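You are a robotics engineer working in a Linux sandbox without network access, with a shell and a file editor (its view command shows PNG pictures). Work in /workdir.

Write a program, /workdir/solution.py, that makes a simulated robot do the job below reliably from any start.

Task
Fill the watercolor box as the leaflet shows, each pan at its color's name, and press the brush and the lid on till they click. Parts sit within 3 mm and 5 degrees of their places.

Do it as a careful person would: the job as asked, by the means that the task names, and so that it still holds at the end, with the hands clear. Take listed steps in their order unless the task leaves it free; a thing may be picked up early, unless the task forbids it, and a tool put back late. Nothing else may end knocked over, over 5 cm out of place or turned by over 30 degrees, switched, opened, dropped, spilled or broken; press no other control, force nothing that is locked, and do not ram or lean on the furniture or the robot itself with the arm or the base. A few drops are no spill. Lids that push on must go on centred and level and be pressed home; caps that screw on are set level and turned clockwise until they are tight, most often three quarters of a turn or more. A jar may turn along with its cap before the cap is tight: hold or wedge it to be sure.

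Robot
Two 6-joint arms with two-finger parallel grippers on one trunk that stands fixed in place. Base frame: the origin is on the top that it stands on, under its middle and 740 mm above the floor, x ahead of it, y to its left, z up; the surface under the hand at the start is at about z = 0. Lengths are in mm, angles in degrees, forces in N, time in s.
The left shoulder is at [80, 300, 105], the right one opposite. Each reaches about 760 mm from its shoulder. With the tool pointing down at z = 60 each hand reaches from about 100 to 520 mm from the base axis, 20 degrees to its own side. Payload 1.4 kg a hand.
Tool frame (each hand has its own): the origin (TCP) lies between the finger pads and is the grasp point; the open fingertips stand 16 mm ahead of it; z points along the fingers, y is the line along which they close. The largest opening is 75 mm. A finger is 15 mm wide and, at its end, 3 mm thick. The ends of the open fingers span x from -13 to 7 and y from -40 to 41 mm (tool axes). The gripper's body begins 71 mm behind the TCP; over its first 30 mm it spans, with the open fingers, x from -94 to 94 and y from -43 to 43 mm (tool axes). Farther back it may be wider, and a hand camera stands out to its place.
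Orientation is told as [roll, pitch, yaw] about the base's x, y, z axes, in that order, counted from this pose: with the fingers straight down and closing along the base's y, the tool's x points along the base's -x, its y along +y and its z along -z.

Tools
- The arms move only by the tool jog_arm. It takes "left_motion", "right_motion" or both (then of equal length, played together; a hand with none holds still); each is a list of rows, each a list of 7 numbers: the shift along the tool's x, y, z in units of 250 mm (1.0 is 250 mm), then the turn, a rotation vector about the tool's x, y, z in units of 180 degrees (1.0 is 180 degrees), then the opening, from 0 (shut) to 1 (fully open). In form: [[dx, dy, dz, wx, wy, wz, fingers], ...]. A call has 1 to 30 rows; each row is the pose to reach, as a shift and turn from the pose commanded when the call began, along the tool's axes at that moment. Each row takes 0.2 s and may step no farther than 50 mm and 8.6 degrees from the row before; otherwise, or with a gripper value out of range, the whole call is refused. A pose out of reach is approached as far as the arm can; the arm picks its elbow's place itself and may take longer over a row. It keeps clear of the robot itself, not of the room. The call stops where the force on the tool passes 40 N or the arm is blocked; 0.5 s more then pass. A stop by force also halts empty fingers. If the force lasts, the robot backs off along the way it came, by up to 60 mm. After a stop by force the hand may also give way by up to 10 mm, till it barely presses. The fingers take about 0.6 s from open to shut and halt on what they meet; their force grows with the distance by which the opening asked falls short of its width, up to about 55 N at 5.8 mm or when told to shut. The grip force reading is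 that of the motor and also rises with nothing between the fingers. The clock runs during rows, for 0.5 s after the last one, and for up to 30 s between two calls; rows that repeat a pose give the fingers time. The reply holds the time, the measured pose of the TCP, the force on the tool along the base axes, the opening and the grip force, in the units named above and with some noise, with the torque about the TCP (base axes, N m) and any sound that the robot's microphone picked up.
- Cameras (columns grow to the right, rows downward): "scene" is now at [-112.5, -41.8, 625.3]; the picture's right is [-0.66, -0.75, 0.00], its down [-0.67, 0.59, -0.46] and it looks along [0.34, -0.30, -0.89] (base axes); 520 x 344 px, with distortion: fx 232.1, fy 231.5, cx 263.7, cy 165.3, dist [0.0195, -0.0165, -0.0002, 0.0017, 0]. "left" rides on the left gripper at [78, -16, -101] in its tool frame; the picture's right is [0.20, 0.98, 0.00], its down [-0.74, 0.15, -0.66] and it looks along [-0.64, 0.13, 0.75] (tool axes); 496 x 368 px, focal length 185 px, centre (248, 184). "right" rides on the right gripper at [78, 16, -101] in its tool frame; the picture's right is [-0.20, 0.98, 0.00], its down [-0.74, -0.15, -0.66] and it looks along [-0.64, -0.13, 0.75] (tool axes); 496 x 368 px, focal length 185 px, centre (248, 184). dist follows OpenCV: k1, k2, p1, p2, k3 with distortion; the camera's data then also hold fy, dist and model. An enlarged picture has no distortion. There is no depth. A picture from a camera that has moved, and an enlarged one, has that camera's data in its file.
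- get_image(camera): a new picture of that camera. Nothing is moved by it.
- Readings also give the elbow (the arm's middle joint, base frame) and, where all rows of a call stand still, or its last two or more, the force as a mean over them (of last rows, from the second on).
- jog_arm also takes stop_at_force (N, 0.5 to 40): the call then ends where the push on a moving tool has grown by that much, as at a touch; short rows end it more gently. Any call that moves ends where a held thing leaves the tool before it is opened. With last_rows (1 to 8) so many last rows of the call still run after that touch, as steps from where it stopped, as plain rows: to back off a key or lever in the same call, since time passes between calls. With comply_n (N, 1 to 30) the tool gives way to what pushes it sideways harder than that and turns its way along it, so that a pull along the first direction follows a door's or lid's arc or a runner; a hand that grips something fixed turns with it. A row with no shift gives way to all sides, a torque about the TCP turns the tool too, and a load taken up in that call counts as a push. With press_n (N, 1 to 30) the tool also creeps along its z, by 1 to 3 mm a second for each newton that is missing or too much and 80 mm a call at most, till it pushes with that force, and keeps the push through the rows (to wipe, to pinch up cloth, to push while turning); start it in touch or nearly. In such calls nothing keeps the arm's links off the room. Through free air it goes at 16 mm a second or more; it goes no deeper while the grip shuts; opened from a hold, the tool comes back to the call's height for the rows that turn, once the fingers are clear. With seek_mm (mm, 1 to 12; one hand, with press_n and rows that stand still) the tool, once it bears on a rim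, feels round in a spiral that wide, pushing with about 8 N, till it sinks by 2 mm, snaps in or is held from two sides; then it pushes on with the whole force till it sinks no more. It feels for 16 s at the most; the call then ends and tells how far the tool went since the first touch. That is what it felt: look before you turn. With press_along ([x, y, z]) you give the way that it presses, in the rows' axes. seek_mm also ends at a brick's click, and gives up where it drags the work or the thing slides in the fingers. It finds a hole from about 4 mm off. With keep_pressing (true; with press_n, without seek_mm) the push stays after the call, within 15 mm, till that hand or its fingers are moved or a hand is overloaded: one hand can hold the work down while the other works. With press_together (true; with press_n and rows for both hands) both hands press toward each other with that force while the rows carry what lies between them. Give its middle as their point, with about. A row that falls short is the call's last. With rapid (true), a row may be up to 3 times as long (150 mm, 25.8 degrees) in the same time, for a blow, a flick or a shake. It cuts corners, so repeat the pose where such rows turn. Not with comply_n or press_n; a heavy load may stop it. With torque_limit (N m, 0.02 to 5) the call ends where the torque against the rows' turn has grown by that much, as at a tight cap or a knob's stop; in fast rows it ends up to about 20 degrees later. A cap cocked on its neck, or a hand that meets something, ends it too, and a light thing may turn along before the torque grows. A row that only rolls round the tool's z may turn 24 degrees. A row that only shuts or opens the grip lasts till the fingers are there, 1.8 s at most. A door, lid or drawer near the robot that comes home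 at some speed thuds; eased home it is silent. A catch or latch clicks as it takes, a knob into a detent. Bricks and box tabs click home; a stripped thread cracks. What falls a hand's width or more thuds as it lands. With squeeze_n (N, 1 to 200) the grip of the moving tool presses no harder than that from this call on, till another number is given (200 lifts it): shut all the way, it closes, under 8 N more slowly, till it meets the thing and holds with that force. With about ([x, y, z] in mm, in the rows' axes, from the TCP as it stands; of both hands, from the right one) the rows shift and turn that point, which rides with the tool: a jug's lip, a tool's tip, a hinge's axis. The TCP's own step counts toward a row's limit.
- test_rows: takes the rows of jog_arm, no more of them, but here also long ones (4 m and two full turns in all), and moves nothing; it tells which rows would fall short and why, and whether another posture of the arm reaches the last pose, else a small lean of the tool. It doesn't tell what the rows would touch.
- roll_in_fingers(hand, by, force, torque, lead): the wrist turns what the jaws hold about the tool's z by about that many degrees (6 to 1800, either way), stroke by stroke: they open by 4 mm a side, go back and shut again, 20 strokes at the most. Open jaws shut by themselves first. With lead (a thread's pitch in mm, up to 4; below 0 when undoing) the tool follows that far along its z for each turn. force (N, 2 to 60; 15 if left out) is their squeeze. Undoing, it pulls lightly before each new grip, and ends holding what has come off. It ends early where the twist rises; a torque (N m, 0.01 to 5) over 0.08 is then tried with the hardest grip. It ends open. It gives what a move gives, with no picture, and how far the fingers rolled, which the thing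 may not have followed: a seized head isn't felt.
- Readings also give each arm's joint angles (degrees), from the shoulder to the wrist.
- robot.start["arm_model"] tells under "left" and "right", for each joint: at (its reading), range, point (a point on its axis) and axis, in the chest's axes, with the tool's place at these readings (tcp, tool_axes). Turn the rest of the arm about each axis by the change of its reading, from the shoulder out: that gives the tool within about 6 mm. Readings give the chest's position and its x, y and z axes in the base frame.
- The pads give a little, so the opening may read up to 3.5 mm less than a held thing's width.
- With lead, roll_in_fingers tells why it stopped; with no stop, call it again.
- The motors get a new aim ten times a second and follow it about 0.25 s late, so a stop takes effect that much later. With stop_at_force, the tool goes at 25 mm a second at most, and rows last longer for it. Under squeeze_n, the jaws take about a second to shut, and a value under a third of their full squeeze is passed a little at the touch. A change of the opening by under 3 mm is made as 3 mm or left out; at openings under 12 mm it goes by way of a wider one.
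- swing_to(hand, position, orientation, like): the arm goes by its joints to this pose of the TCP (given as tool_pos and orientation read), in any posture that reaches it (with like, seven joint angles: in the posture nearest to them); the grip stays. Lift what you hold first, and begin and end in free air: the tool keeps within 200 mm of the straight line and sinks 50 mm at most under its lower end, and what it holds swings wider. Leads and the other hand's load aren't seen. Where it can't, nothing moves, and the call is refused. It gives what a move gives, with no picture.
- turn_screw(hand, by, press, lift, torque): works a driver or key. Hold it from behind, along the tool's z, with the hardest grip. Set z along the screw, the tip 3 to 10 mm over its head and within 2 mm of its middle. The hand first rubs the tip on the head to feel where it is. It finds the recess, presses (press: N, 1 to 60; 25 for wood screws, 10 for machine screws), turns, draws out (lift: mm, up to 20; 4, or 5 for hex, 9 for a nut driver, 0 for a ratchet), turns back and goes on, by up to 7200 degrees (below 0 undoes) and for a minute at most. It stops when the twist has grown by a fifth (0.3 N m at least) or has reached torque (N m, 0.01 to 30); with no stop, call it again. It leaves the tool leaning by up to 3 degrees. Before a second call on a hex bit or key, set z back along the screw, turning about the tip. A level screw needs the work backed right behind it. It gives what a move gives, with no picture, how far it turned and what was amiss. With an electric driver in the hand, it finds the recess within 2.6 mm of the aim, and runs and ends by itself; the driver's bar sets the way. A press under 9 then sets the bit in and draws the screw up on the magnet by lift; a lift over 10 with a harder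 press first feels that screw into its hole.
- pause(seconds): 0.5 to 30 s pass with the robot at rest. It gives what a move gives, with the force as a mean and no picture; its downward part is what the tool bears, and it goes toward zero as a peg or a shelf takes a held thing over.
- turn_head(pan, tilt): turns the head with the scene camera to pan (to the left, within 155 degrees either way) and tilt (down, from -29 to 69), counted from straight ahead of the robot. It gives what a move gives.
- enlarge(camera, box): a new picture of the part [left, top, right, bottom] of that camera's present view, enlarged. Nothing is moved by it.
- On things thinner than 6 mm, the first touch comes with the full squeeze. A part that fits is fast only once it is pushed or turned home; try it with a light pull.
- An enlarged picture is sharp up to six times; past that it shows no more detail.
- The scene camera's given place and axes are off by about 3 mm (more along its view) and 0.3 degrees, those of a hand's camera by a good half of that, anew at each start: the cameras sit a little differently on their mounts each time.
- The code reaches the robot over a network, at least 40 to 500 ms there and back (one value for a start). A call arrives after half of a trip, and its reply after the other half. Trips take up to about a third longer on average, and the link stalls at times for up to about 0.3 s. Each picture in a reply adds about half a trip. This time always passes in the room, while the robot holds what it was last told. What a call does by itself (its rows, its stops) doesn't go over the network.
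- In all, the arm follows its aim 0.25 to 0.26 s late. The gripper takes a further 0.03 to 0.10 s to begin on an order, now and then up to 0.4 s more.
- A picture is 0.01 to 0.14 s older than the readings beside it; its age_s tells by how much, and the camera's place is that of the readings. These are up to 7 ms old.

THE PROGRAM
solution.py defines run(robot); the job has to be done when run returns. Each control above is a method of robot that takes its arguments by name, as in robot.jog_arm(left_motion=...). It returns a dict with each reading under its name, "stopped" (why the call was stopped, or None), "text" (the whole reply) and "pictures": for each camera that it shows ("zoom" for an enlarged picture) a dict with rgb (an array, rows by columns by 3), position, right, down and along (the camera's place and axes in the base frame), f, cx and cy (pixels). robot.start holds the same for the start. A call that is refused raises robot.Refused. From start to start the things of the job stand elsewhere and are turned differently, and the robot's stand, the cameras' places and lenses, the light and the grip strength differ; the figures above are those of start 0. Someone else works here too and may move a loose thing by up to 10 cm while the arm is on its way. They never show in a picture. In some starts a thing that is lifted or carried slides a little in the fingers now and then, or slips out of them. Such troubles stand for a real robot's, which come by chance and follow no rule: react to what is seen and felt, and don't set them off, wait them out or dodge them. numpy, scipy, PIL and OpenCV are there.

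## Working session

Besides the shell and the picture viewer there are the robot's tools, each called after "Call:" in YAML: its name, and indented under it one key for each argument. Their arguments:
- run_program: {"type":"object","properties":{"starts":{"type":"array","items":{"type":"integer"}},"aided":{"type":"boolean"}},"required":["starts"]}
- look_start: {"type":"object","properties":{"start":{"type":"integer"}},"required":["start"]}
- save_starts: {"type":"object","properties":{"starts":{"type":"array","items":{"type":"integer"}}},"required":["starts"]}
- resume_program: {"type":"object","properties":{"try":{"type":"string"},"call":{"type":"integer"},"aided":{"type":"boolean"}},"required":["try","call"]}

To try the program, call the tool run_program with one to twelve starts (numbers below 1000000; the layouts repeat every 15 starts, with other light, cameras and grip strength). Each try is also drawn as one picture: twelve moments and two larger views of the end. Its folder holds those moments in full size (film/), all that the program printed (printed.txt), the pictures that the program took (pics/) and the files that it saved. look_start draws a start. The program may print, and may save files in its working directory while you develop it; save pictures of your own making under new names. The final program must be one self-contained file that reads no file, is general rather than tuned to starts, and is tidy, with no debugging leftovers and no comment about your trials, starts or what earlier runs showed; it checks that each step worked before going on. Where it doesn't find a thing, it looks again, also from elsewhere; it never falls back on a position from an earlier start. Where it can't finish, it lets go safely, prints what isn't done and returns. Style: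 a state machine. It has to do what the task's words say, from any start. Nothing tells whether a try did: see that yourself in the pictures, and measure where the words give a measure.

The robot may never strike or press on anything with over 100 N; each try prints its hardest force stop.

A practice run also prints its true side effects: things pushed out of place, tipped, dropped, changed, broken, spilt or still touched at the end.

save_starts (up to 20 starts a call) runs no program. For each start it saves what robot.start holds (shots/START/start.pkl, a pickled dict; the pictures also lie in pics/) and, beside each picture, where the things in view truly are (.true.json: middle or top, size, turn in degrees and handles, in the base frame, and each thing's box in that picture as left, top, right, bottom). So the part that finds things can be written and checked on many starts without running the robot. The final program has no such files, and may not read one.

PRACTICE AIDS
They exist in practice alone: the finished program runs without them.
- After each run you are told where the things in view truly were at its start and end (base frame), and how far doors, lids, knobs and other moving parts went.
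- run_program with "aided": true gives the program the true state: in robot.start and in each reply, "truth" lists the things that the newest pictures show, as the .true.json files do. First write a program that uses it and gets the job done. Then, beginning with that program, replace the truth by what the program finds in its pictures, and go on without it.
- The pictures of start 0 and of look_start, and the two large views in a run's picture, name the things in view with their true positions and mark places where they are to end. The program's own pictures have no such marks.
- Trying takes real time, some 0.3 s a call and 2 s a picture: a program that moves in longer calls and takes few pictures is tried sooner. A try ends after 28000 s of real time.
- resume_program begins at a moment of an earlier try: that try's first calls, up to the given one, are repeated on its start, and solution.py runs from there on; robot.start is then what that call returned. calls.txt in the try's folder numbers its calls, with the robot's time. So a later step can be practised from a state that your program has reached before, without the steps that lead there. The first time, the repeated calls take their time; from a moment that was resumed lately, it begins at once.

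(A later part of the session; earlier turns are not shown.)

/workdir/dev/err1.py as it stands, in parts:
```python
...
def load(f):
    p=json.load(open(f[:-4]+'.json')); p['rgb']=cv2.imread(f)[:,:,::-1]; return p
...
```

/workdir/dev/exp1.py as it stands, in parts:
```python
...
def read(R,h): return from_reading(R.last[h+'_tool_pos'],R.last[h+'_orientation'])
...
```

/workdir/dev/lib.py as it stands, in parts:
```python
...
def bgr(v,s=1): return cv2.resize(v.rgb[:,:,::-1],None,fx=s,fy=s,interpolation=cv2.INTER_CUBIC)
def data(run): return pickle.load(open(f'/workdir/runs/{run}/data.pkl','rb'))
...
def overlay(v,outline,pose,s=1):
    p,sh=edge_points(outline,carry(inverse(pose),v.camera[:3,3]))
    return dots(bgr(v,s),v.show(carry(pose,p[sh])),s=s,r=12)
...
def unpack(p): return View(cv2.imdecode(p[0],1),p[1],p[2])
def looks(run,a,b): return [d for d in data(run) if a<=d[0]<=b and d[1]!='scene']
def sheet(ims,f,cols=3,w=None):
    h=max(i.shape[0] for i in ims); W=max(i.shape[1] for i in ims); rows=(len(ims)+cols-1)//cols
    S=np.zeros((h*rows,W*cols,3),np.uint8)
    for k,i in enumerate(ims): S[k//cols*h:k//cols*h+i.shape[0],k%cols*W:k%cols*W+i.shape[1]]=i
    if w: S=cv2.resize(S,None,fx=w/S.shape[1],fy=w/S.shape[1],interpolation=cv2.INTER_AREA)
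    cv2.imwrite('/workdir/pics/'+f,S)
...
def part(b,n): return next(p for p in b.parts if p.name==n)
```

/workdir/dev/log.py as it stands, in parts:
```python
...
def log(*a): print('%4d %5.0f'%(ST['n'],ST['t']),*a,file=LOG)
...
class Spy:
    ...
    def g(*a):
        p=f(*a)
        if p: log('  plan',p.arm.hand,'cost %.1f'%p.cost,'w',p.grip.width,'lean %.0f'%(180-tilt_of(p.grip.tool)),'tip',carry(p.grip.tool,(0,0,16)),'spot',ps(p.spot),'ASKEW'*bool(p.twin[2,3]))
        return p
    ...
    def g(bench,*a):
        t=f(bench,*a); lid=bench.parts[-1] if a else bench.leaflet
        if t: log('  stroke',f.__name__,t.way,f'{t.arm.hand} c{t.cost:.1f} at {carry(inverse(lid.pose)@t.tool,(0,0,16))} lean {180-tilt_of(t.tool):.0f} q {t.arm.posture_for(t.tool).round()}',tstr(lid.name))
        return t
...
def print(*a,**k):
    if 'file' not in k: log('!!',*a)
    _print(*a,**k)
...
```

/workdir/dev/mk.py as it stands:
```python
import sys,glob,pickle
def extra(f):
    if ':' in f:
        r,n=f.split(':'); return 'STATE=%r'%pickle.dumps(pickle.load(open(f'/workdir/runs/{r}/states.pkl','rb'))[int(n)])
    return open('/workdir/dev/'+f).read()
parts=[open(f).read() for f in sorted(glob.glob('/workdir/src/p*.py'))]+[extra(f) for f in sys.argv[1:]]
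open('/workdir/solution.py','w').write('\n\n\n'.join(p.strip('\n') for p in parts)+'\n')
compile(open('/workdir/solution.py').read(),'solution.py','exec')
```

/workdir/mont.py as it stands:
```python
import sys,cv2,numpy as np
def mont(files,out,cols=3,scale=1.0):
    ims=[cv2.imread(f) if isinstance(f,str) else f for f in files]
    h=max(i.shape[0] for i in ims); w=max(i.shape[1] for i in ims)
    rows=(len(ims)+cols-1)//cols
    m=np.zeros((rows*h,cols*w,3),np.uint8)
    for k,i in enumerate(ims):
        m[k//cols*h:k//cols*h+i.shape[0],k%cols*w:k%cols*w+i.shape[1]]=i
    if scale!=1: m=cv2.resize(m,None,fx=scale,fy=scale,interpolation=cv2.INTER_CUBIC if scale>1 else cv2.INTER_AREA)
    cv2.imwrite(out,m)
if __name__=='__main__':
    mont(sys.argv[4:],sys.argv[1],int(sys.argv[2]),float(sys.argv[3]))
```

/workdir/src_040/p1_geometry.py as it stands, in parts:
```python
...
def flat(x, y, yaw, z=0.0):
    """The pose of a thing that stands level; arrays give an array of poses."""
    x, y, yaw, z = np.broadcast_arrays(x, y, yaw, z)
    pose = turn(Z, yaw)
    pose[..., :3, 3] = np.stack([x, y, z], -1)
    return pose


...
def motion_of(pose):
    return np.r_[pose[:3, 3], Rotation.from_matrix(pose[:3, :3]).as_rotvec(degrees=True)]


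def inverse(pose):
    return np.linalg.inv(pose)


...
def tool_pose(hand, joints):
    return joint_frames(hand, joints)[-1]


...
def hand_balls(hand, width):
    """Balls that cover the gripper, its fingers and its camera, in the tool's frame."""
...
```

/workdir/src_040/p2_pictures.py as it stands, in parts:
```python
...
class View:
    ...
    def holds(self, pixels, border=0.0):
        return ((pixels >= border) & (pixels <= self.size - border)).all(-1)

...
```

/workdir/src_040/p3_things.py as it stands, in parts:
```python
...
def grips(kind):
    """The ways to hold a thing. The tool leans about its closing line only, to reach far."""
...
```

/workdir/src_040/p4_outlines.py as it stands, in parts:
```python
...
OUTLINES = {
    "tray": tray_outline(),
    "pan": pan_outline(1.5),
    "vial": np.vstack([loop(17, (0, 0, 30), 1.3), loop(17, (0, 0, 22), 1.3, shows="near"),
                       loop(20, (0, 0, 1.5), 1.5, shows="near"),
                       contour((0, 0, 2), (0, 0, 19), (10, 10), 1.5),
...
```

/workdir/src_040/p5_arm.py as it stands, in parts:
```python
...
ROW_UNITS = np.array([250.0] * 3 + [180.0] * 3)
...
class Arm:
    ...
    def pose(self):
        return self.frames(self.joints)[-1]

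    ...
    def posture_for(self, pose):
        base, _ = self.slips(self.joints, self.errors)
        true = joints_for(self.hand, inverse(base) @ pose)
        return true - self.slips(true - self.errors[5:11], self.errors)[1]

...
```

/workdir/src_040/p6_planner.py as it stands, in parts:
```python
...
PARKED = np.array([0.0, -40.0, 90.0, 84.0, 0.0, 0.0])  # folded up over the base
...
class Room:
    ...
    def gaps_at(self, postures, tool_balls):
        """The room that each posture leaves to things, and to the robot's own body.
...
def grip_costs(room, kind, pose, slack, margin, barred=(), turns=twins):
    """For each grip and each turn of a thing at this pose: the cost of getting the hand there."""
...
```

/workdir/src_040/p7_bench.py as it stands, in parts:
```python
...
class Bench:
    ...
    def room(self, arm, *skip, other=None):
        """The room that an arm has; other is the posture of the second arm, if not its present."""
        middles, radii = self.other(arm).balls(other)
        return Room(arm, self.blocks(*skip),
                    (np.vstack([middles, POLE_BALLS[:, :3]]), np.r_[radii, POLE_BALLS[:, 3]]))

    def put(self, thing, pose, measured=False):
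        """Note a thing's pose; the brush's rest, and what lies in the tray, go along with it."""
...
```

```bash
cd /workdir/dev; cat > v1.py <<'EOF'
from lib import *
ims=[]
for run,calls in (('041_start48',(326,335,338)),('041_start50',(369,378,387)),('041_start42',None)):
    D=data(run)
    if calls is None:
        L=open(f'/workdir/runs/{run}/log.txt').read().splitlines(); i=[k for k,l in enumerate(L) if 'GRASP vial' in l][0]
        calls=[int(l.split()[0]) for l in L[i:i+25] if ' load ' in l][:3]
    for c in calls:
        d=[d for d in D if d[0]==c][0]; v=unpack(d[2]); 
        nxt=[e for e in D if e[0]>c and e[1]!='scene' and e[5] is not None]
        held=nxt[0][5] if c!=calls[-1] else d[5]
        im=overlay(v,OUTLINES['vial'],d[3]@held); ims.append(im)
sheet(ims,'v1.png',3,1400)
EOF
python3 v1.py
```

```text
(no output)
```

View /workdir/pics/v1.png

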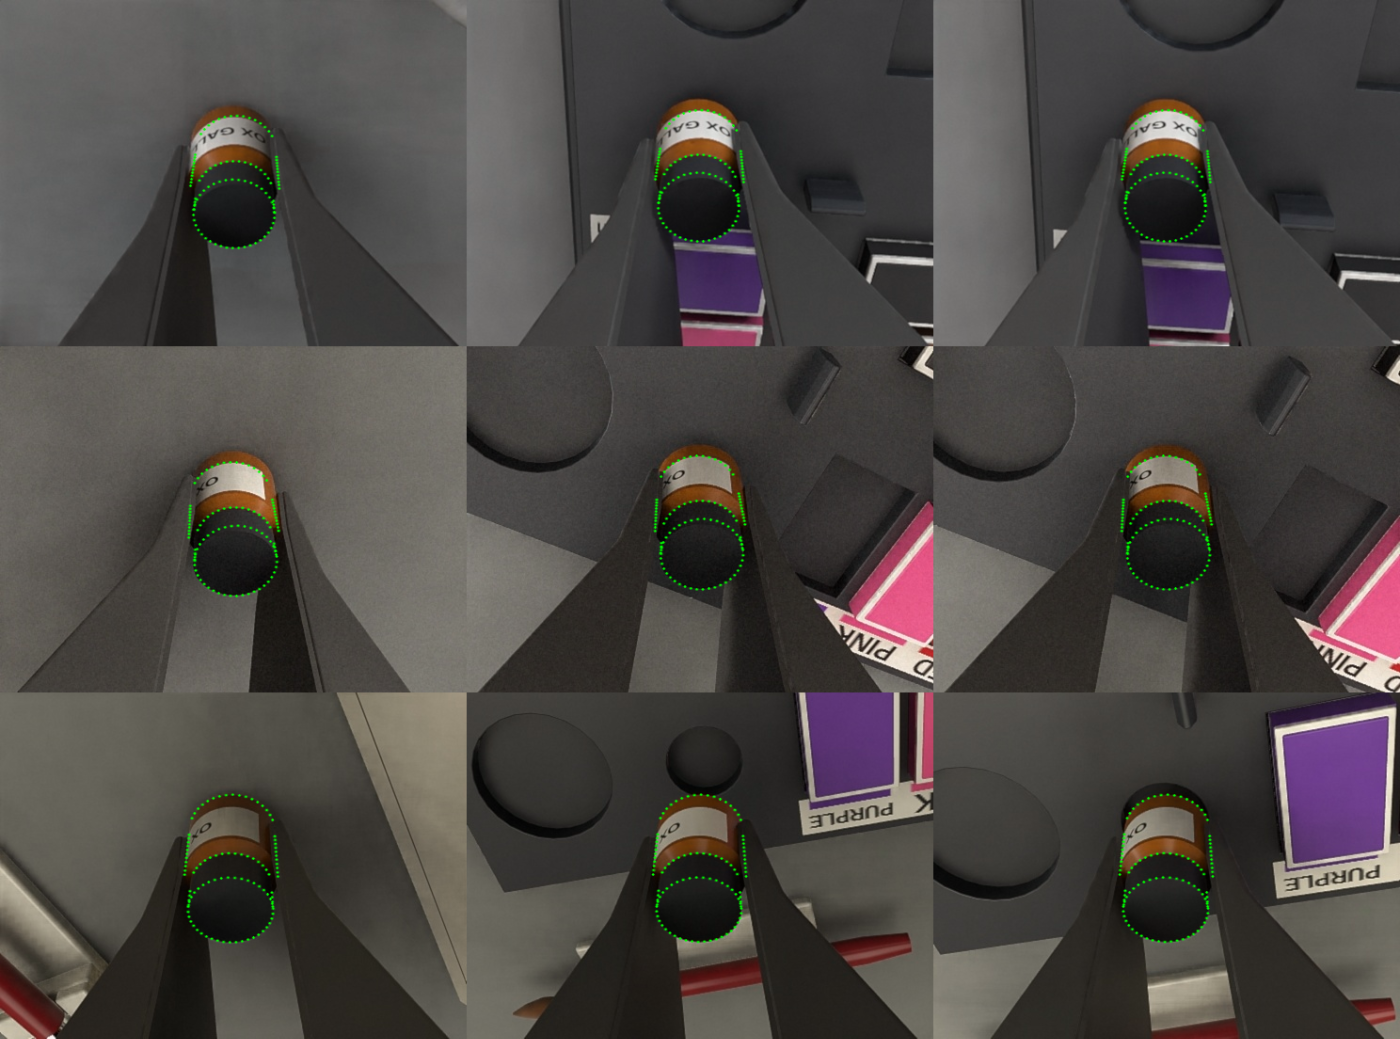

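```bash
cd /workdir; sed -n 141,163p runs/041_start31/log.txt | cut -c1-200; sed -n 210,219p runs/041_start31/log.txt | cut -c1-200; echo; grep -n -A9 "PREPARE purple" runs/041_start50/log.txt | grep -v -E "CHOOSE|RECOVER|PREPARE|REACH|^--" | cut -c1-210 | head -60
```

```text
 138   159 PREPARE purple left
 138   159   plan left cost 15.1 w 24 lean 20 tip [0.  0.  9.2] spot (340,120,0.0|60) 
 138   159 REACH purple left
 139   165   go left True [-60.  48.  50.  61.   2.   1.]
 140   165   see True 1.00/1.00/2 (324,-152,0.0|27) (327,-154,0.1|28) true [327.0, -157.0, 7.0] yaw 27.0 tilt 0 z [0.0, 14.0]
 140   165 GRASP purple left
 144   169   load True 0.97/0.77/1 [ 0.  -1.5  1.1  0.6 -0.2  0.3] w 23.0
 145   171 CARRY purple left
 146   174   go left True [-33.   4. 114.  41.  -0.  -5.]
 147   174   load True 0.90/0.76/1 [ 0.1 -1.6  1.1  0.6 -0.2  0.2] w 23.0
 147   174   offset [-1.3  9.1 39.   0.1  0.3 -0. ] F [3.4, -2.5, 1.5] [-199.  -109.6   30.8]
 148   175 SET_DOWN purple left
 152   180   see False 0.24/1.00/2 (340,120,0.0|60) (340,120,0.0|60) true [343.0, 112.0, 12.0] yaw 75.0 tilt 43 z [-1.0, 26.0]
 152   180 CHOOSE purple left
 152   180 PREPARE purple left
 152   180   plan left cost 9.1 w 36 lean 20 tip [0.  0.  9.2] spot None 
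 152   180 REACH purple left
 153   184   go left True [-38.  16.  99.  67. -19. -99.]
 154   184   see False 0.42/1.00/2 (340,120,0.0|60) (340,120,0.0|60) true [343.0, 112.0, 12.0] yaw 75.0 tilt 43 z [-1.0, 26.0]
 155   184   see False 0.34/1.00/4 (340,120,0.0|60) (340,120,0.0|60) true [343.0, 112.0, 12.0] yaw 75.0 tilt 43 z [-1.0, 26.0]
 156   184   search purp:?
 156   184 !! purple: it is not where it was
 156   184 RECOVER purple left
 257   349   search purp:3
 257   349 PREPARE purple left
 257   349   plan left cost 9.1 w 36 lean 20 tip [0.  0.  9.2] spot None 
 257   349 REACH purple left
 258   353   go left True [-29.  12. 103.  58.  20.  73.]
 259   353   see False 0.17/1.00/2 (341,114,0.0|76) (341,114,0.0|76) true [343.0, 112.0, 12.0] yaw 75.0 tilt 43 z [-1.0, 26.0]
 260   353   see False 0.40/1.00/4 (341,114,0.0|76) (341,114,0.0|76) true [343.0, 112.0, 12.0] yaw 75.0 tilt 43 z [-1.0, 26.0]
 261   353   search purp:?
 261   353 !! purple: it is not where it was
 261   353 RECOVER purple left

155- 164   218   plan left cost 8.2 w 36 lean 10 tip [0.  0.  8.3] spot None 
157- 165   224   go left True [ 43. -24. 138.  70.  -5.  33.]
158- 166   224   see True 1.00/1.00/2 (107,388,0.0|10) (109,383,0.3|10) true [109.0, 385.0, 7.0] yaw -170.0 tilt 0 z [0.0, 14.0]
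159- 166   224 GRASP purple left
160- 172   230 !! purple: the fingers did not get down beside it
164- 173   232   plan left cost 18.6 w 36 lean 0 tip [5.5 0.  7.3] spot None 
166- 174   235   go left True [ 50. -33. 141.  69.   0.  38.]
167- 175   235   see True 1.00/1.00/2 (109,383,0.3|10) (111,384,-0.2|10) true [109.0, 385.0, 7.0] yaw -170.0 tilt 0 z [0.0, 14.0]
168- 175   235 GRASP purple left
169- 179   240 !! purple: the fingers did not get down beside it
173- 180   241   plan left cost 25.3 w 36 lean 20 tip [0.  0.  9.2] spot None 
175- 181   246   go left True [ 37. -12. 136.  70.  -8.  24.]
176- 182   246   see True 1.00/1.00/2 (111,384,-0.2|10) (108,384,0.2|10) true [109.0, 385.0, 7.0] yaw -170.0 tilt 0 z [0.0, 14.0]
177- 182   246 GRASP purple left
178- 185   249 !! purple: the fingers did not get down beside it
182- 186   251   plan left cost 32.4 w 36 lean 0 tip [5.5 0.  7.3] spot None 
184- 187   254   go left True [ 49. -33. 141.  69.   0.  38.]
185- 188   254   see True 1.00/1.00/2 (108,384,0.2|10) (111,384,-0.1|10) true [109.0, 385.0, 7.0] yaw -170.0 tilt 0 z [0.0, 14.0]
186- 188   254 GRASP purple left
187- 193   260 !! purple: the fingers did not get down beside it
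191- 194   262   plan left cost 32.4 w 36 lean 35 tip [ 5.5  0.  10.5] spot (260,460,0.0|120) 
193- 195   268   go left True [ 31.   6. 129.  74. -12.  16.]
194- 196   268   see True 1.00/1.00/2 (111,384,-0.1|10) (108,384,0.2|10) true [109.0, 385.0, 7.0] yaw -170.0 tilt 0 z [0.0, 14.0]
195- 196   268 GRASP purple left
196- 200   272 !! purple: the fingers did not get down beside it
200- 201   274   plan left cost 42.5 w 36 lean 0 tip [5.5 0.  7.3] spot None 
202- 202   278   go left True [ 49. -33. 141.  69.   0.  38.]
203- 203   278   see True 1.00/1.00/2 (108,384,0.2|10) (111,384,-0.1|10) true [109.0, 385.0, 7.0] yaw -170.0 tilt 0 z [0.0, 14.0]
204- 203   278 GRASP purple left
205- 207   283 !! purple: the fingers did not get down beside it
209- 208   285   plan left cost 43.3 w 36 lean 35 tip [ 5.5  0.  10.5] spot (260,460,0.0|120) 
211- 209   290   go left True [ 31.   6. 129.  74. -12.  16.]
212- 210   290   see True 1.00/1.00/2 (111,384,-0.1|10) (108,384,0.0|10) true [109.0, 385.0, 7.0] yaw -170.0 tilt 0 z [0.0, 14.0]
213- 210   290 GRASP purple left
214- 214   295 !! purple: the fingers did not get down beside it
218- 215   297   plan left cost 50.7 w 36 lean 20 tip [-5.5  0.   9.2] spot None 
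220- 216   301   go left True [ 37. -14. 137.  71.  -9.  25.]
221- 217   301   see True 1.00/1.00/2 (108,384,0.0|10) (109,384,0.1|10) true [109.0, 385.0, 7.0] yaw -170.0 tilt 0 z [0.0, 14.0]
222- 217   301 GRASP purple left
223- 220   305 !! purple: the fingers did not get down beside it
```

```bash
cd /workdir/dev; cat > v2.py <<'EOF'
from lib import *
ims=[]
for run,a,b in (('041_start31',152,157),('041_start31',258,261)):
    for d in looks(run,a,b)[:3]:
        v=unpack(d[2]); p=d[6].get('purple'); im=bgr(v); cv2.putText(im,str(d[0]),(10,40),0,1.2,(0,255,255),2); ims.append(im)
sheet(ims,'v1.png',3,1400)
EOF
python3 v2.py
```

```text
(no output)
```

View /workdir/pics/v1.png

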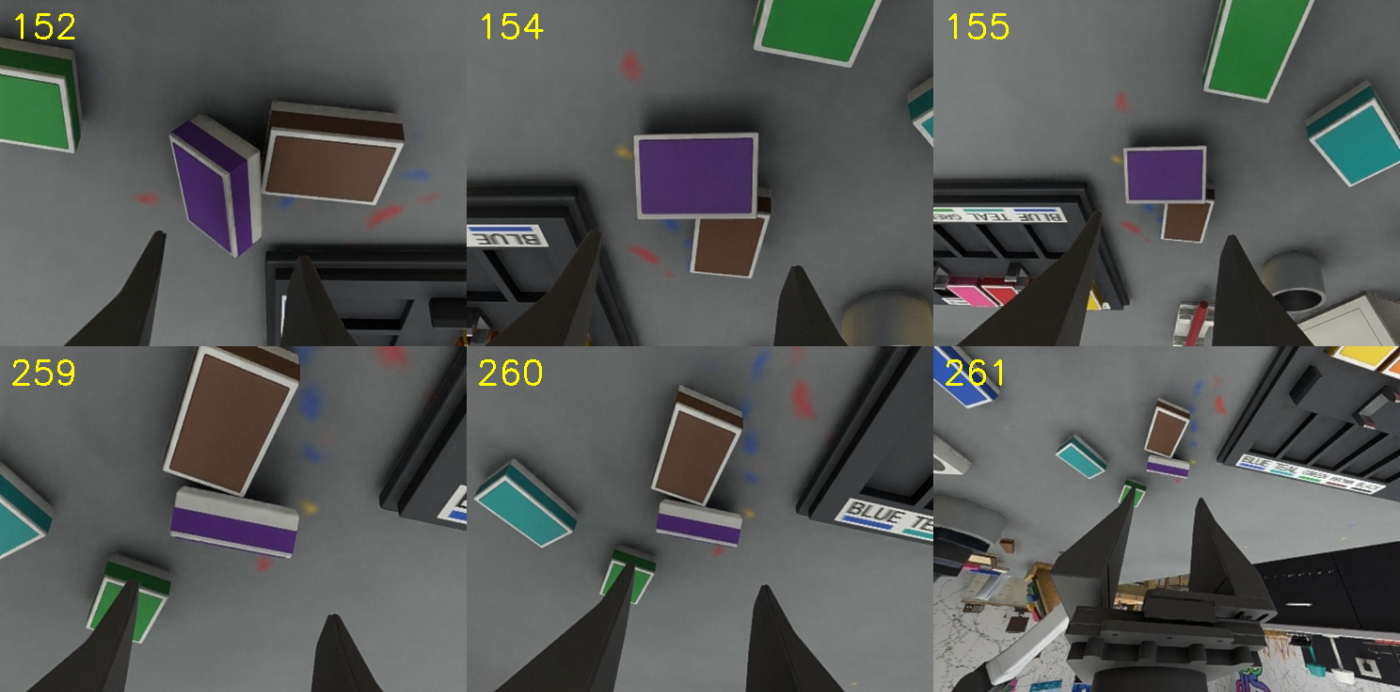

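```bash
cd /workdir; cat src/p6_planner.py; sed -n 60,193p src/p1_geometry.py; sed -n 164,186p runs/041_start50/calls.txt | cut -c1-260
```

```text
# ---------------------------------------------------------------------------------------------
# Room to move
# ---------------------------------------------------------------------------------------------

TUCKED = np.array([0.0, -25.0, 110.0, 84.0, 0.0, 0.0])  # the hand high and near the arm's base
PARKED = np.array([0.0, -40.0, 90.0, 84.0, 0.0, 0.0])  # folded up over the base
JOINT_WEIGHTS = np.array([1.0, 1.0, 0.9, 0.55, 0.4, 0.25])  # how far each joint moves the hand


@dataclass
class Room:
    """What one arm has to keep clear of, besides the table and itself."""
    arm: Arm
    blocks: list
    balls: tuple

    def gaps_at(self, postures, tool_balls):
        """The room that each posture leaves to things, and to the robot's own body.

        Both are below zero where it is out of reach. Bulky parts count as larger than they are.
        """
        postures = np.asarray(postures)
        left = np.full((2,) + postures.shape[:-1], -100.0)
        reached = joint_room(postures) > -4
        if reached.any():
            # The robot keeps clear of itself by its readings.
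            middles, radii = body_balls(joint_frames(self.arm.hand, postures[reached]), tool_balls)
            hand = slice(-len(tool_balls), None)
            own = np.linalg.norm(middles[:, hand, None] - middles[:, None, :8], axis=-1)
            own = (own - radii[:8]).min(2) - radii[hand] + 3
            feet = gaps(middles[:, 8:], radii[8:], ROBOT_FEET)
            frames = self.arm.frames(postures[reached])
            wrist = np.hypot(*(frames[4] - frames[0])[:, :2, 3].T) - 30
            middles, radii = body_balls(frames, tool_balls)[0][:, 2:], radii[2:]
            bulky = radii > 9
            things = np.minimum(gaps(middles, radii, self.blocks), middles[..., 2] - radii)
            others = cdist(middles[:, bulky].reshape(-1, 3), self.balls[0]) - self.balls[1]
            others = others.min(1).reshape(len(middles), -1) - radii[bulky] - 10
            left[0, reached] = np.min([(things - 6 * bulky).min(1), others.min(1), wrist], 0)
            left[1, reached] = np.minimum(own.min(1), feet.min(1))
        return left

    def left_at(self, postures, tool_balls):
        return self.gaps_at(postures, tool_balls).min(0)

    def cost_of(self, tools, tool_balls, margin):
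        """The cost of taking the tool through poses, which lie along the array's first axis."""
        postures = self.arm.posture_for(tools)
        postures[:, joint_room(postures).min(0) <= 2.5] = np.nan
        things, body = self.gaps_at(postures, tool_balls).min(1)
        cost = (strain(postures).max(0) + np.maximum(4 + margin - things, 0) / 2
                + np.maximum(16 - body, 0) / 1.5)
        return np.where((things > margin) & (body > 0), cost, np.inf)

    def stopovers(self, start, goal):
        """Postures that a way from start to goal may lead through."""
        arm, chance = self.arm, np.random.default_rng(0)
        postures = []
        for end in (start, goal):
            pose, tucked = arm.frames(end)[-1], np.r_[end[0], TUCKED[1:5], end[5]]
            postures += [arm.posture_for(shift(z=height) @ pose) for height in (25, 50, 90)]
            postures += [arm.posture_for(pose @ shift(z=-40))]
            postures += [end + (tucked - end) * share for share in (0.3, 0.6, 1)]
            for size in np.linspace(3, 25, 40):
                postures.append(end + (tucked - end) * chance.uniform(0, size / 30)
                                + chance.normal(size=6) * size * JOINT_WEIGHTS ** -0.5)
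        for share, tuck in chance.uniform(size=(40, 2)):
            middle = start + (goal - start) * share
            middle[1:5] += (TUCKED[1:5] - middle[1:5]) * tuck
            postures.append(middle + chance.normal(size=6) * 5)
        return [posture for posture in postures if joint_room(posture) > 2]

    def route(self, goal, tool_balls, margin):
        """The postures of a short free way from where the arm is to the goal, or None.

        Toward its ends the way may get as tight as these are.
        """
        ends = np.array([np.clip(self.arm.joints, JOINT_LOW, JOINT_HIGH), goal])
        at_ends = self.left_at(ends, tool_balls)
        if at_ends[1] < 0:
            return None

        def free(postures):
            away = cdist(postures * JOINT_WEIGHTS, ends * JOINT_WEIGHTS)
            needed = np.minimum((at_ends - 1.5 + away * margin / 25).min(1), margin)
            return self.left_at(postures, tool_balls) > needed

        nodes = np.array(self.stopovers(*ends))
        nodes = np.vstack([ends, nodes[free(nodes)]])
        lengths = cdist(nodes * JOINT_WEIGHTS, nodes * JOINT_WEIGHTS) + 5
        checked = np.zeros(lengths.shape, bool)
        for _ in range(600):
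            before, way = dijkstra(lengths, indices=1, return_predecessors=True)[1], [0]
            while way[-1] > -1:
                way.append(before[way[-1]])
            legs = list(zip(way, way[1:-1]))
            if not legs:
                break
            for a, b in legs:
                if not checked[a, b]:
                    checked[a, b] = checked[b, a] = True
                    if not free(np.linspace(nodes[a], nodes[b], int(lengths[a, b] / 1.3))).all():
                        lengths[a, b] = lengths[b, a] = 0
                        break
            else:
                return spaced(self.arm.hand, nodes[way[:-1]])
        return None


def approach(tool, kind):
    """The poses on the way to a tool pose: clear of the neighbours, and straight over it."""
    over = shift(z=38 if kind in ("lid", "tray") else 18) @ tool
    return over @ shift(z=-22), over


def load_balls(kind, held):
    """Balls that cover a thing whose pose in the tool's frame is held."""
    pose, half, _ = BLOCKS[kind][0]
    axes = [np.linspace(4 - h, h - 4, 2 + int(h / 12)) for h in half]
    middles = carry(held @ pose, grid(*axes))
    return np.c_[middles, np.full(len(middles), 4.0)]


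def strain(postures):
    """A cost for postures near a joint's limit or with the arm stretched."""
    return ((np.maximum(12 - joint_room(postures), 0) / 6) ** 2 + abs(postures[..., 4]) / 30
            + (np.maximum(55 - postures[..., 2], 0) / 14) ** 2)


def nearness(arm, tools, barred, span):
    """A cost for tool poses within about span (mm, or degrees) of those that failed before."""
    return sum(10 * np.exp(-(((tools - tool) * (50, 50, 50, 1) / span) ** 2).sum((-2, -1)))
               for hand, tool in barred if hand == arm.hand)


def grip_costs(room, kind, pose, slack, margin, barred=(), turns=twins):
    """For each grip and each turn of a thing at this pose: the cost of getting the hand there."""
    options, turns = grips(kind), turns(kind)
    tools = pose @ turns @ np.array([grip.tool for grip in options])[:, None]
    costs = np.zeros(tools.shape[:2])
    for width in {grip.width for grip in options}:
        chosen = [grip.width == width for grip in options]
        costs[chosen] = room.cost_of(np.stack([tools[chosen], *approach(tools[chosen], kind)]),
                                     hand_balls(room.arm.hand, width + slack), margin)
    return costs + nearness(room.arm, tools, barred, 25) + 10 * (turns[:, 2, 3] != 0)


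def vantages(room, point, distance, rolls=(0, 40, -40, 80, -80)):
    """Postures from which the hand's camera sees a point, the easiest first."""
    arm = room.arm
    outward = np.degrees(np.arctan2(*(point[:2] - arm_base(arm.hand)[:2, 3])[::-1]))
    options = grid(rolls, (0, 15, 30, 45, 60), distance * np.array([1, 1.3, 1.7, 2.2]))
    tools = np.array([flat(*point[:2], outward, point[2]) @ turn(Y, -lean) @ turn(Z, roll) @ DOWN
                      @ shift(-30, 0, -far) for roll, lean, far in options])
    postures = arm.posture_for(tools)
    free = (room.left_at(postures, hand_balls(arm.hand, OPENING)) > 25) & (joint_room(postures) > 3)
    costs = (strain(postures) + abs(options[:, 0] - rolls[0]) / 40 + options[:, 1] / 15
             + 3 * options[:, 2] / distance)
    return [postures[i] for i in np.argsort(costs) if free[i]]


def corner_first(kind, heading, rise=3.5, back=2.2, dip=2.4, push=4.0):
    """The poses, in its seat's frame, that take a part into its pocket though it is a bit off.

    The part dips one corner into the pocket, is pushed against the walls there and comes level.
    """
    half, rounding = BLOCKS[kind][0][1:]
    way = np.array([np.cos(np.radians(heading)), np.sin(np.radians(heading)), 0])
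    if rounding:
        corner, slopes = shift(*way * rounding), way * rise / (rounding + 7)
    else:
        way = np.sign(way)
        corner, slopes = shift(*way * half), way * rise / half / 2
    axis, depth = np.degrees(np.cross((0, 0, 1), slopes)), DECK - FLOOR
    # At each stage: the share of the tilt, the shift toward the corner, the height, the rows.
    stages = [(1, -back, depth + 2.5, 1), (1, -back, depth - dip, 2), (1, -back, depth - dip, 1),
              (1, push, depth - dip, 4), (0, push, 0.5, 4), (0, 0, -2, 3)]
    steps = [np.array(stages[0][:3])]
    for *stage, rows in stages[1:]:
        steps += list(np.linspace(steps[-1], stage, rows + 1)[1:])
    return np.array([shift(*(way * along)[:2], height) @ corner @ nudge([0, 0, 0, *axis * tilt])
                     @ inverse(corner) for tilt, along, height in steps])
    pose[:3, :3] = Rotation.from_rotvec(motion[3:], degrees=True).as_matrix()
    return pose


def motion_of(pose):
    return np.r_[pose[:3, 3], Rotation.from_matrix(pose[:3, :3]).as_rotvec(degrees=True)]


def inverse(pose):
    return np.linalg.inv(pose)


def carry(pose, points):
    """The points, given in the frame of the pose, in the frame around it."""
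    return np.asarray(points, float) @ np.swapaxes(pose[..., :3, :3], -1, -2) + (
        pose[..., None, :3, 3] if pose.ndim > 2 else pose[:3, 3])


def yaw_of(pose):
    return float(np.degrees(np.arctan2(pose[1, 0], pose[0, 0])))


def tilt_of(pose):
    return float(np.degrees(np.arccos(np.clip(pose[2, 2], -1, 1))))


def levelled(pose, z=0.0):
    return flat(pose[0, 3], pose[1, 3], yaw_of(pose), z)


def apart(a, b):
    """The level distance between two poses."""
    return float(np.hypot(*(a[:2, 3] - b[:2, 3])))


def grid(*axes):
    return np.array(list(itertools.product(*axes)), float)


# ---------------------------------------------------------------------------------------------
# The robot's build
# ---------------------------------------------------------------------------------------------

SIDE = {"left": 1, "right": -1}
JOINT_AXES = (Z, Y, Y, Y, X, Z)
LINKS = ((20, 0, 0), (0, 0, 264), (-60, 0, 245), (0, 0, 74), (0, 0, 0), (44, 0, 166.5))
JOINT_LOW = np.array([-148.0, -88.0, 25.0, -88.0, -88.0, -118.0])
JOINT_HIGH = np.array([148.0, 118.0, 175.0, 88.0, 88.0, 118.0])
OPENING = 75.0
FINGER_REACH = 16.0  # how far the fingertips stand ahead of the TCP

# Balls (x, y, z, radius) that cover each link, in the frame of the joint before it.
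LINK_BALLS = (
    [(0, 0, -60, 50), (20, 0, 0, 52)],
    [(0, 0, z, 40) for z in (50, 95, 140, 185, 225)] + [(0, 0, 264, 50)],
    [(-45, 0, 8, 48)] + [(-60, 0, z, 38) for z in (60, 100, 140, 180, 215)],
    [(0, 0, 0, 44), (0, 0, 38, 42), (-48, 0, 74, 42), (18, 0, 74, 34)],
    [(0, 0, 25, 33), (0, 0, 58, 33)],
)
POLE_BALLS = np.array([(0, 0, 10, 52)] + [(-0.3 * z, 0, z, 30) for z in range(50, 500, 30)])


def arm_base(hand):
    return shift(60, 300 * SIDE[hand], 105)


def joint_frames(hand, joints):
    """The frames of the six joints and of the tool; also for an array of postures."""
    joints = np.asarray(joints, float)
    frames, pose = [], arm_base(hand)
    for i, (axis, link) in enumerate(zip(JOINT_AXES, LINKS)):
        frames.append(pose @ turn(axis, joints[..., i]))
        pose = frames[-1] @ shift(*link)
    return frames + [pose]


def tool_pose(hand, joints):
    return joint_frames(hand, joints)[-1]


def joints_for(hand, pose):
    """The elbow-up posture for a tool pose (or an array of them); stretched if it is too far."""
    wrist = pose[..., :3, 3] - 44 * pose[..., :3, 0] - 166.5 * pose[..., :3, 2]
    wrist = wrist - arm_base(hand)[:3, 3]
    swing = np.arctan2(wrist[..., 1], wrist[..., 0])
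    axes = turn(Z, -np.degrees(swing)) @ pose
    pitch = np.arctan2(axes[..., 0, 2], axes[..., 2, 2]) % (2 * np.pi)
    out = np.hypot(wrist[..., 0], wrist[..., 1]) - 20 - 74 * np.sin(pitch)
    up = wrist[..., 2] - 74 * np.cos(pitch)
    upper, fore = 264.0, np.hypot(60, 245)
    cosine = np.clip((out ** 2 + up ** 2 - upper ** 2 - fore ** 2) / (2 * upper * fore), -1, 1)
    bend = np.arccos(cosine)
    shoulder = np.arctan2(out, up) - np.arctan2(fore * np.sin(bend), upper + fore * cosine)
    elbow = bend + np.arctan2(60, 245)
    return np.degrees(np.stack([
        swing, shoulder, elbow, pitch - shoulder - elbow,
        -np.arcsin(np.clip(axes[..., 1, 2], -1, 1)),
        np.arctan2(axes[..., 1, 0], axes[..., 1, 1])], -1))


def joint_room(joints):
    """How far the posture keeps from the nearest joint limit; below zero if out of reach."""
    room = np.minimum(joints - JOINT_LOW, JOINT_HIGH - joints).min(-1)
    return np.nan_to_num(room, nan=-100.0)


@functools.lru_cache(maxsize=64)
def hand_balls(hand, width):
    """Balls that cover the gripper, its fingers and its camera, in the tool's frame."""
    balls = [(x, y, -74, 19) for x in (-76, -43, -10) for y in (-26, 0, 26)]
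    balls += [(92, -17 * SIDE[hand], -110, 20), (60, -14 * SIDE[hand], -112, 10),
              (25, -8 * SIDE[hand], -115, 10)]
    # At each height over the fingertip: its thickness, and how far back it spans.
    for height, thick, back in ((0, 3, -5.5), (3, 3.5, -8), (6, 4, -10), (10, 4.6, -13),
                                (14, 5.2, -16), (19, 6, -20), (25, 7, -25), (33, 9.5, -32),
                                (43, 13, -41), (55, 17, -56), (70, 24, -92)):
        radius = thick / 2
        count = 1 + int(np.ceil((12 - back - thick) / (thick + 2)))
        front = 5.5 + min(height, 6) * 0.2 + height * 0.04
        for x in np.linspace(back + radius, front - radius, count):
            for side in (1, -1):
                balls.append((x, side * (width / 2 + radius),
                              FINGER_REACH - max(height, radius), radius))
    return np.array(balls, float)


def body_balls(frames, tool_balls):
    """The middles and radii of all balls of an arm, from the frames of its joints and tool."""
    groups = [np.array(balls, float) for balls in LINK_BALLS] + [tool_balls]
    middles = [carry(frame, balls[:, :3])
               for frame, balls in zip(frames[:5] + frames[6:], groups)]
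    return np.concatenate(middles, -2), np.concatenate([balls[:, 3] for balls in groups])


164 217.9 s enlarge
165 223.7 s jog_arm
166 223.9 s enlarge
167 225.5 s jog_arm
168 226.4 s jog_arm
169 227.2 s jog_arm
170 228.2 s jog_arm
171 229.0 s jog_arm
172 229.9 s jog_arm
173 231.8 s jog_arm
174 234.7 s jog_arm
175 234.9 s enlarge
176 236.6 s jog_arm
177 237.8 s jog_arm
178 238.7 s jog_arm
179 239.6 s jog_arm
180 241.3 s jog_arm
181 245.7 s jog_arm
182 245.8 s enlarge
183 247.3 s jog_arm
184 248.1 s jog_arm
185 249.0 s jog_arm
186 250.9 s jog_arm
```

```bash
cd /workdir; grep -n -A9 "PREPARE purple" runs/037_start35/log.txt | grep -v -E "CHOOSE|RECOVER|PREPARE|REACH|^--" | cut -c1-210 | head -30; ls runs | grep -E "start(5|20|35|50)$"; cd dev; python3 - <<'EOF'
from lib import *
for d in data('041_start31'):
    if d[1]=='scene': print(d[0],d[4]['brown paint pan']['centre'])
EOF
grep -n -E "DRAW_IN|spot \(" ../runs/041_start31/log.txt | head
```

```text
153- 169   257   plan left cost 11.7 w 36 lean 20 tip [0.  0.  9.2] spot None 
155- 171   266   go left True [ 37. -12. 135.  71.  -9.  25.]
156- 172   266   see True 1.00/1.00/2 (109,388,0.0|10) (110,385,0.7|10) true [109.0, 385.0, 7.0] yaw -170.0 tilt 0 z [0.0, 14.0]
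157- 172   266 GRASP purple left
158- 174   269 !! purple: the fingers did not get down beside it
162- 175   271   plan left cost 21.8 w 36 lean 10 tip [5.5 0.  8.3] spot None 
164- 176   275   go left True [ 41. -23. 138.  70.  -5.  29.]
165- 177   275   see True 1.00/1.00/2 (110,385,0.7|10) (110,384,0.5|10) true [109.0, 385.0, 7.0] yaw -170.0 tilt 0 z [0.0, 14.0]
166- 177   275 GRASP purple left
167- 179   278 !! purple: the fingers did not get down beside it
171- 180   280   plan left cost 31.1 w 36 lean 20 tip [5.5 0.  9.2] spot None ASKEW
173- 181   284   go left True [ 41.  -8. 133.  72.  -5.  30.]
174- 182   284   see True 1.00/1.00/2 (110,384,0.5|10) (110,384,0.4|10) true [109.0, 385.0, 7.0] yaw -170.0 tilt 0 z [0.0, 14.0]
175- 182   284 GRASP purple left
176- 186   289   load True 0.98/0.89/1 [-0.3  0.   0.9  0.5  0.7 -1.3] w 35.3
177- 187   291 CARRY purple left
178- 189   298   go left True [-85.  14. 106.  63. -17.  70.]
179- 190   298   tray 0.87/0.63/1 [-0.8 -0.8  0.4 -0.1  0.   0.2]
003_start5
005_start5
006_start5
011_start5
012_start5
014_start20
019_start5
025_start5
027_start5
028_start5
037_start35
041_start50
9 [368.0, 61.0, 7.0]
22 [368.0, 61.0, 7.0]
167 [343.0, 144.0, 7.0]
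178 [343.0, 144.0, 7.0]
221 [343.0, 144.0, 7.0]
232 [343.0, 144.0, 7.0]
242 [343.0, 144.0, 7.0]
253 [343.0, 144.0, 7.0]
272 [343.0, 144.0, 7.0]
283 [343.0, 144.0, 7.0]
320 [343.0, 144.0, 7.0]
331 [343.0, 144.0, 7.0]
576 [510.0, 121.0, 15.0]
587 [510.0, 121.0, 15.0]
142: 138   159   plan left cost 15.1 w 24 lean 20 tip [0.  0.  9.2] spot (340,120,0.0|60) 
382: 445   581   plan left cost 13.4 w 36 lean 10 tip [0.  0.  8.3] spot (240,60,0.0|120) 
525: 591   730   plan left cost 42.2 w 4 lean 10 tip [-114.5    0.    18. ] spot (460,-80,0.0|-15) 
531: 596   739 DRAW_IN tray left
536: 601   749   plan left cost 25.9 w 4 lean 10 tip [-114.5    0.    18. ] spot (220,0,0.0|-3) 
542: 606   756 DRAW_IN tray left
```

```bash
cd /workdir/dev; grep -l test_rows *.py ../*.py 2>/dev/null | head; cat > x14.py <<'EOF'
def SETUP(job):
    def survey():
        b=job.bench; arm=b.arms[0]; part=next(p for p in b.parts if p.name=='purple')
        b.put(part,flat(109,383,10)); room=b.room(arm,part,other=PARKED)
        opts,turns=grips('pan'),holds('pan')
        c=grip_costs(room,'pan',part.pose,12,1,(),holds)+np.array([[g.cost] for g in opts])
        order=np.argsort(c.ravel()); out=[]
        for k in order[:60]:
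            i,j=np.unravel_index(k,c.shape)
            if c[i,j]==np.inf: break
            tool=part.pose@turns[j]@opts[i].tool; q=arm.posture_for(tool); rp=tool_pose('left',q)
            row=[*(motion_of(inverse(arm.read_pose)@rp)/ROW_UNITS).tolist(),50/75]
            r=b.robot.test_rows(left_motion=[row])
            log('c%.1f w%d'%(c[i,j],opts[i].width),q.round(),room.gaps_at(q[None],hand_balls('left',opts[i].width+12)).ravel(),r['text'][:230].replace('\n',' | '))
            out.append((q,r['text']))
        log(r.keys())
        pickle.dump(out,open('probe.pkl','wb'))
        raise KeyError
    job.survey=survey
EOF
python3 - <<'EOF'
import pickle
print(list(pickle.load(open('/workdir/runs/041_start50/states.pkl','rb'))))
EOF
python3 mk.py log.py 041_start50:164 x14.py
```

```text
x3.py
x5.py
x7.py
x9.py
[62, 89, 110, 115, 140, 164, 173, 180, 186, 194, 201, 208, 215, 221, 244, 284, 313, 334, 362, 394, 459, 523, 549, 578, 603, 625]
```

Call:
resume_program:
  try: "041_start50"
  call: 166
  aided: true

```text
start 50: the program ran to its end; ended at 233 s after 40 calls; force stops 0; side effects: none; picture: runs/042_start50/film.png
truly, at the start (base frame, mm): watercolor tray middle [211.0, 64.0, 14.0], turned -158.0 degrees; yellow paint pan middle [339.0, 223.0, 7.0], turned -7.0 degrees; orange paint pan middle [218.0, 371.0, 7.0], turned 156.0 degrees; red paint pan middle [308.0, 387.0, 7.0], turned 105.0 degrees; pink paint pan middle [261.0, 457.0, 7.0], turned 29.0 degrees; blue paint pan middle [316.0, 323.0, 7.0], turned -86.0 degrees; teal paint pan middle [423.0, 301.0, 7.0], turned 67.0 degrees; green paint pan middle [270.0, 261.0, 7.0], turned -51.0 degrees; brown paint pan middle [127.0, 225.0, 7.0], turned -71.0 degrees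; black paint pan middle [413.0, 368.0, 7.0], turned -86.0 degrees; amber vial middle [468.0, 375.0, 15.0], turned 102.0 degrees; steel water cup middle [377.0, 487.0, 14.0], turned 119.0 degrees; square mixing dish middle [437.0, 168.0, 9.0], turned -157.0 degrees; travel brush middle [449.0, 35.0, 17.0], turned -92.0 degrees; clear lid middle [255.0, -251.0, 30.0], turned 86.0 degrees; wine can middle [510.0, -475.0, 48.0], turned 90.0 degrees
truly, at the end (base frame, mm): watercolor tray middle [211.0, 64.0, 14.0], turned -158.0 degrees; yellow paint pan middle [316.0, 74.0, 15.0], turned -158.0 degrees; orange paint pan middle [290.0, 62.0, 15.0], turned 22.0 degrees; red paint pan middle [263.0, 51.0, 15.0], turned 22.0 degrees; pink paint pan middle [236.0, 40.0, 15.0], turned 22.0 degrees; purple paint pan middle [109.0, 385.0, 7.0], turned -170.0 degrees; blue paint pan middle [316.0, 323.0, 7.0], turned -86.0 degrees; teal paint pan middle [423.0, 301.0, 7.0], turned 67.0 degrees; green paint pan middle [270.0, 261.0, 7.0], turned -51.0 degrees; brown paint pan middle [127.0, 225.0, 7.0], turned -71.0 degrees; black paint pan middle [413.0, 368.0, 7.0], turned -86.0 degrees; amber vial middle [468.0, 375.0, 15.0], turned 102.0 degrees; steel water cup middle [377.0, 487.0, 14.0], turned 119.0 degrees; square mixing dish middle [437.0, 168.0, 9.0], turned -157.0 degrees; travel brush middle [449.0, 35.0, 17.0], turned -92.0 degrees; clear lid middle [255.0, -251.0, 30.0], turned 86.0 degrees
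Traceback (most recent call last):
  File "solution.py", line 2402, in run
    job.run()
    ~~~~~~~^^
  File "solution.py", line 1892, in run
    state = state()
  File "solution.py", line 2442, in survey
    raise KeyError
KeyError

real 17 sim 225
```

```bash
cd /workdir; cut -c12-330 runs/042_start50/log.txt | head -34; cat dev/x9.py | head -30
```

```text
c9.2 w36 [ 43. -21. 147.  59.  -5.  31.] [7.5 3.2] left hand would fall short: row 1 (row 1: the arm would meet the robot's body; short by 9.0 mm and 0.0 degrees; no clear posture reaches the last pose from here; it does with the tool turned by [-15.0, -3.0, 2.0] degrees about the
c9.2 w36 [ 50. -31. 149.  58.   0.  38.] [7.3 5.9] left hand would fall short: row 1 (row 1: the arm would meet the robot's body; short by 4.0 mm and 1.0 degrees; no clear posture reaches the last pose from here; it does with the tool turned by [-15.0, -3.0, -1.0] degrees about th
c10.3 w36 [ 44. -22. 148.  59.  -6.  33.] [7.5 3.6] left hand would fall short: row 1 (row 1: the arm would meet the robot's body; short by 16.0 mm and 0.0 degrees; no clear posture reaches the last pose from here; it does with the tool turned by [-12.0, 8.0, 2.0] degrees about the
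c11.9 w36 [ 42. -20. 146.  58.  -5.  30.] [7.5 1.2] left hand would fall short: row 1 (row 1: the arm would meet the robot's body; short by 14.0 mm and 0.0 degrees; no clear posture reaches the last pose from here; it does with the tool turned by [-15.0, -3.0, 2.0] degrees about th
c12.3 w36 [ 38.  -9. 143.  60.  -9.  25.] [7.7 0.7] left hand would fall short: row 1 (row 1: the arm would meet the robot's body; short by 22.0 mm and 5.0 degrees; no clear posture reaches the last pose from here; it does with the tool turned by [-14.0, -3.0, 4.0] degrees about th
c13.3 w36 [ 39. -10. 144.  60.  -9.  26.] [7.7 1.2] left hand would fall short: row 1 (row 1: the arm would meet the robot's body; short by 22.0 mm and 5.0 degrees; no clear posture reaches the last pose from here; it does with the tool turned by [-14.0, -3.0, 4.0] degrees about th
c13.8 w36 [ 37.  -8. 142.  60.  -9.  24.] [7.7 0.5] left hand would fall short: row 1 (row 1: the arm would meet the robot's body; short by 24.0 mm and 6.0 degrees; no clear posture reaches the last pose from here; it does with the tool turned by [-14.0, -3.0, 4.0] degrees about th
c14.4 w36 [ 48. -15. 144.  60.  -1.  38.] [ 3.4 13.4] every row is in reach
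c15.6 w36 [ 42.  -4. 140.  61.  -5.  31.] [ 3.6 13.9] every row is in reach
c16.8 w36 [ 50. -16. 144.  60.  -1.  39.] [3.4 7.7] every row is in reach
c17.1 w36 [ 40.   1. 138.  63.  -7.  29.] [ 3.7 13.1] every row is in reach
c17.3 w36 [ 43.  -5. 141.  61.  -5.  32.] [3.6 9.1] every row is in reach
c17.7 w36 [ 33.   9. 136.  64. -13.  17.] [3.9 1.2] left hand would fall short: row 1 (row 1: the arm would meet the robot's body; short by 26.0 mm and 13.0 degrees; no clear posture reaches the last pose from here; it does with the tool turned by [-12.0, -3.0, 8.0] degrees about t
c17.8 w36 [ 57. -25. 147.  59.   5.  45.] [3.2 7.9] every row is in reach
c18.1 w36 [ 41.  -0. 139.  62.  -7.  29.] [3.7 9.3] every row is in reach
c18.3 w36 [ 45. -24. 148.  58.  -4.  34.] [5.8 3.7] every row is in reach
c18.9 w36 [ 38.   6. 136.  64.  -8.  26.] [ 3.6 12.2] every row is in reach
c19.3 w36 [ 48. -29. 149.  59.  -2.  37.] [7.  6.9] every row is in reach
c19.4 w36 [ 39.   5. 137.  64.  -8.  27.] [3.6 9.3] every row is in reach
c19.8 w36 [ 47. -28. 148.  58.  -2.  36.] [7.7 4.2] every row is in reach
c20.3 w36 [ 58. -26. 147.  60.   5.  47.] [3.2 2.1] left hand would fall short: row 1 (row 1: the arm would meet the robot's body; short by 11.0 mm and 3.0 degrees; no clear posture reaches the last pose from here; it does with the tool turned by [-6.0, 29.0, -2.0] degrees about th
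c20.5 w36 [ 47. -26. 149.  59.  -4.  35.] [6.5 3. ] left hand would fall short: row 1 (row 1: the arm would meet the robot's body; short by 20.0 mm and 1.0 degrees; no clear posture reaches the last pose from here)
c20.7 w36 [ 39. -12. 144.  59.  -8.  27.] [6. 1.] left hand would fall short: row 1 (row 1: the arm would meet the robot's body; short by 22.0 mm and 4.0 degrees; no clear posture reaches the last pose from here; it does with the tool turned by [-14.0, -3.0, 4.0] degrees about th
c21.1 w36 [ 40. -14. 145.  60.  -8.  28.] [6.7 2.6] left hand would fall short: row 1 (row 1: the arm would meet the robot's body; short by 21.0 mm and 3.0 degrees; no clear posture reaches the last pose from here; it does with the tool turned by [-14.0, -3.0, 4.0] degrees about th
c21.2 w36 [ 41. -17. 146.  59.  -7.  29.] [7.2 2.2] left hand would fall short: row 1 (row 1: the arm would meet the robot's body; short by 16.0 mm and 1.0 degrees; no clear posture reaches the last pose from here; it does with the tool turned by [-14.0, -3.0, 3.0] degrees about th
c21.5 w36 [ 44. -23. 148.  58.  -4.  32.] [5.1 0.9] left hand would fall short: row 1 (row 1: the arm would meet the robot's body; short by 4.0 mm and 0.0 degrees; no clear posture reaches the last pose from here; it does with the tool turned by [-15.0, -3.0, 1.0] degrees about the
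c21.6 w36 [ 43. -19. 147.  59.  -7.  30.] [6.6 3.7] left hand would fall short: row 1 (row 1: the arm would meet the robot's body; short by 14.0 mm and 1.0 degrees; no clear posture reaches the last pose from here; it does with the tool turned by [-14.0, -3.0, 3.0] degrees about th
c21.8 w36 [ 52. -34. 150.  58.   2.  41.] [6.4 4.4] left hand would fall short: row 1 (row 1: the arm would meet the robot's body; short by 7.0 mm and 2.0 degrees; another posture of the arm reaches the last pose)
c22.0 w36 [ 51. -17. 145.  60.  -1.  40.] [3.4 1.9] left hand would fall short: row 1 (row 1: the arm would meet the robot's body; short by 26.0 mm and 4.0 degrees; no clear posture reaches the last pose from here; it does with the tool turned by [-3.0, 15.0, -1.0] degrees about th
c22.4 w36 [ 44.  -7. 142.  62.  -6.  33.] [3.6 3.5] every row is in reach
c22.5 w36 [ 39. -11. 144.  60.  -8.  26.] [7.3 1.9] left hand would fall short: row 1 (row 1: the arm would meet the robot's body; short by 22.0 mm and 4.0 degrees; no clear posture reaches the last pose from here; it does with the tool turned by [-14.0, -3.0, 4.0] degrees about th
c23.2 w36 [ 42.  -1. 140.  62.  -7.  30.] [3.7 3.7] every row is in reach
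c23.3 w36 [ 40. -16. 145.  59.  -6.  28.] [7.9 1.1] left hand would fall short: row 1 (row 1: the arm would meet the robot's body; short by 18.0 mm and 2.0 degrees; no clear posture reaches the last pose from here; it does with the tool turned by [-14.0, -3.0, 3.0] degrees about th
c23.4 w36 [ 40. -13. 145.  60.  -9.  27.] [6.6 2.5] left hand would fall short: row 1 (row 1: the arm would meet the robot's body; short by 21.0 mm and 4.0 degrees; no clear posture reaches the last pose from here; it does with the tool turned by [-14.0, -3.0, 4.0] degrees about th
import pickle
def run(robot):
    r=robot.pause(seconds=0.5)
    turned = Rotation.from_euler("xyz", r["left_orientation"], degrees=True)
    now = nudge([*r["left_tool_pos"], *turned.as_rotvec(True)]) @ DOWN
    rng=np.random.default_rng(0); out=[]
    hand='left'
    while len(out)<700:
        a=rng.uniform(-100,100); d=rng.uniform(70,150)
        p=(60+d*np.cos(np.radians(a)),300+d*np.sin(np.radians(a)))
        if len(out)%3==0: p=(109,385)+rng.normal(size=2)*8
        tool=flat(*p,rng.uniform(0,360),8)@turn(Y,rng.uniform(-40,40))@turn(X,rng.choice([0,0,10,-10,20,-20]))@DOWN@shift(z=-16)
        q=joints_for(hand,tool)
        if joint_room(q)<3: continue
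        fr=joint_frames(hand,q); tb=hand_balls(hand,50); m,rad=body_balls(fr,tb); h=slice(-len(tb),None)
        own=((np.linalg.norm(m[h,None]-m[None,:8],axis=-1)-rad[:8]).min(1)-rad[h]+12).min(); feet=gaps(m[8:],rad[8:],ROBOT_FEET).min()+5
        if not -12<min(own,feet)<28: continue
        try: t=robot.test_rows(left_motion=[[*(motion_of(inverse(now)@tool)/ROW_UNITS).tolist(),50/75]])
        except robot.Refused as e: print(e); continue
        if not out: print(t.keys())
        out.append((tool,q,own,feet,t['text']))
    pickle.dump(out,open('oracle.pkl','wb'))
```

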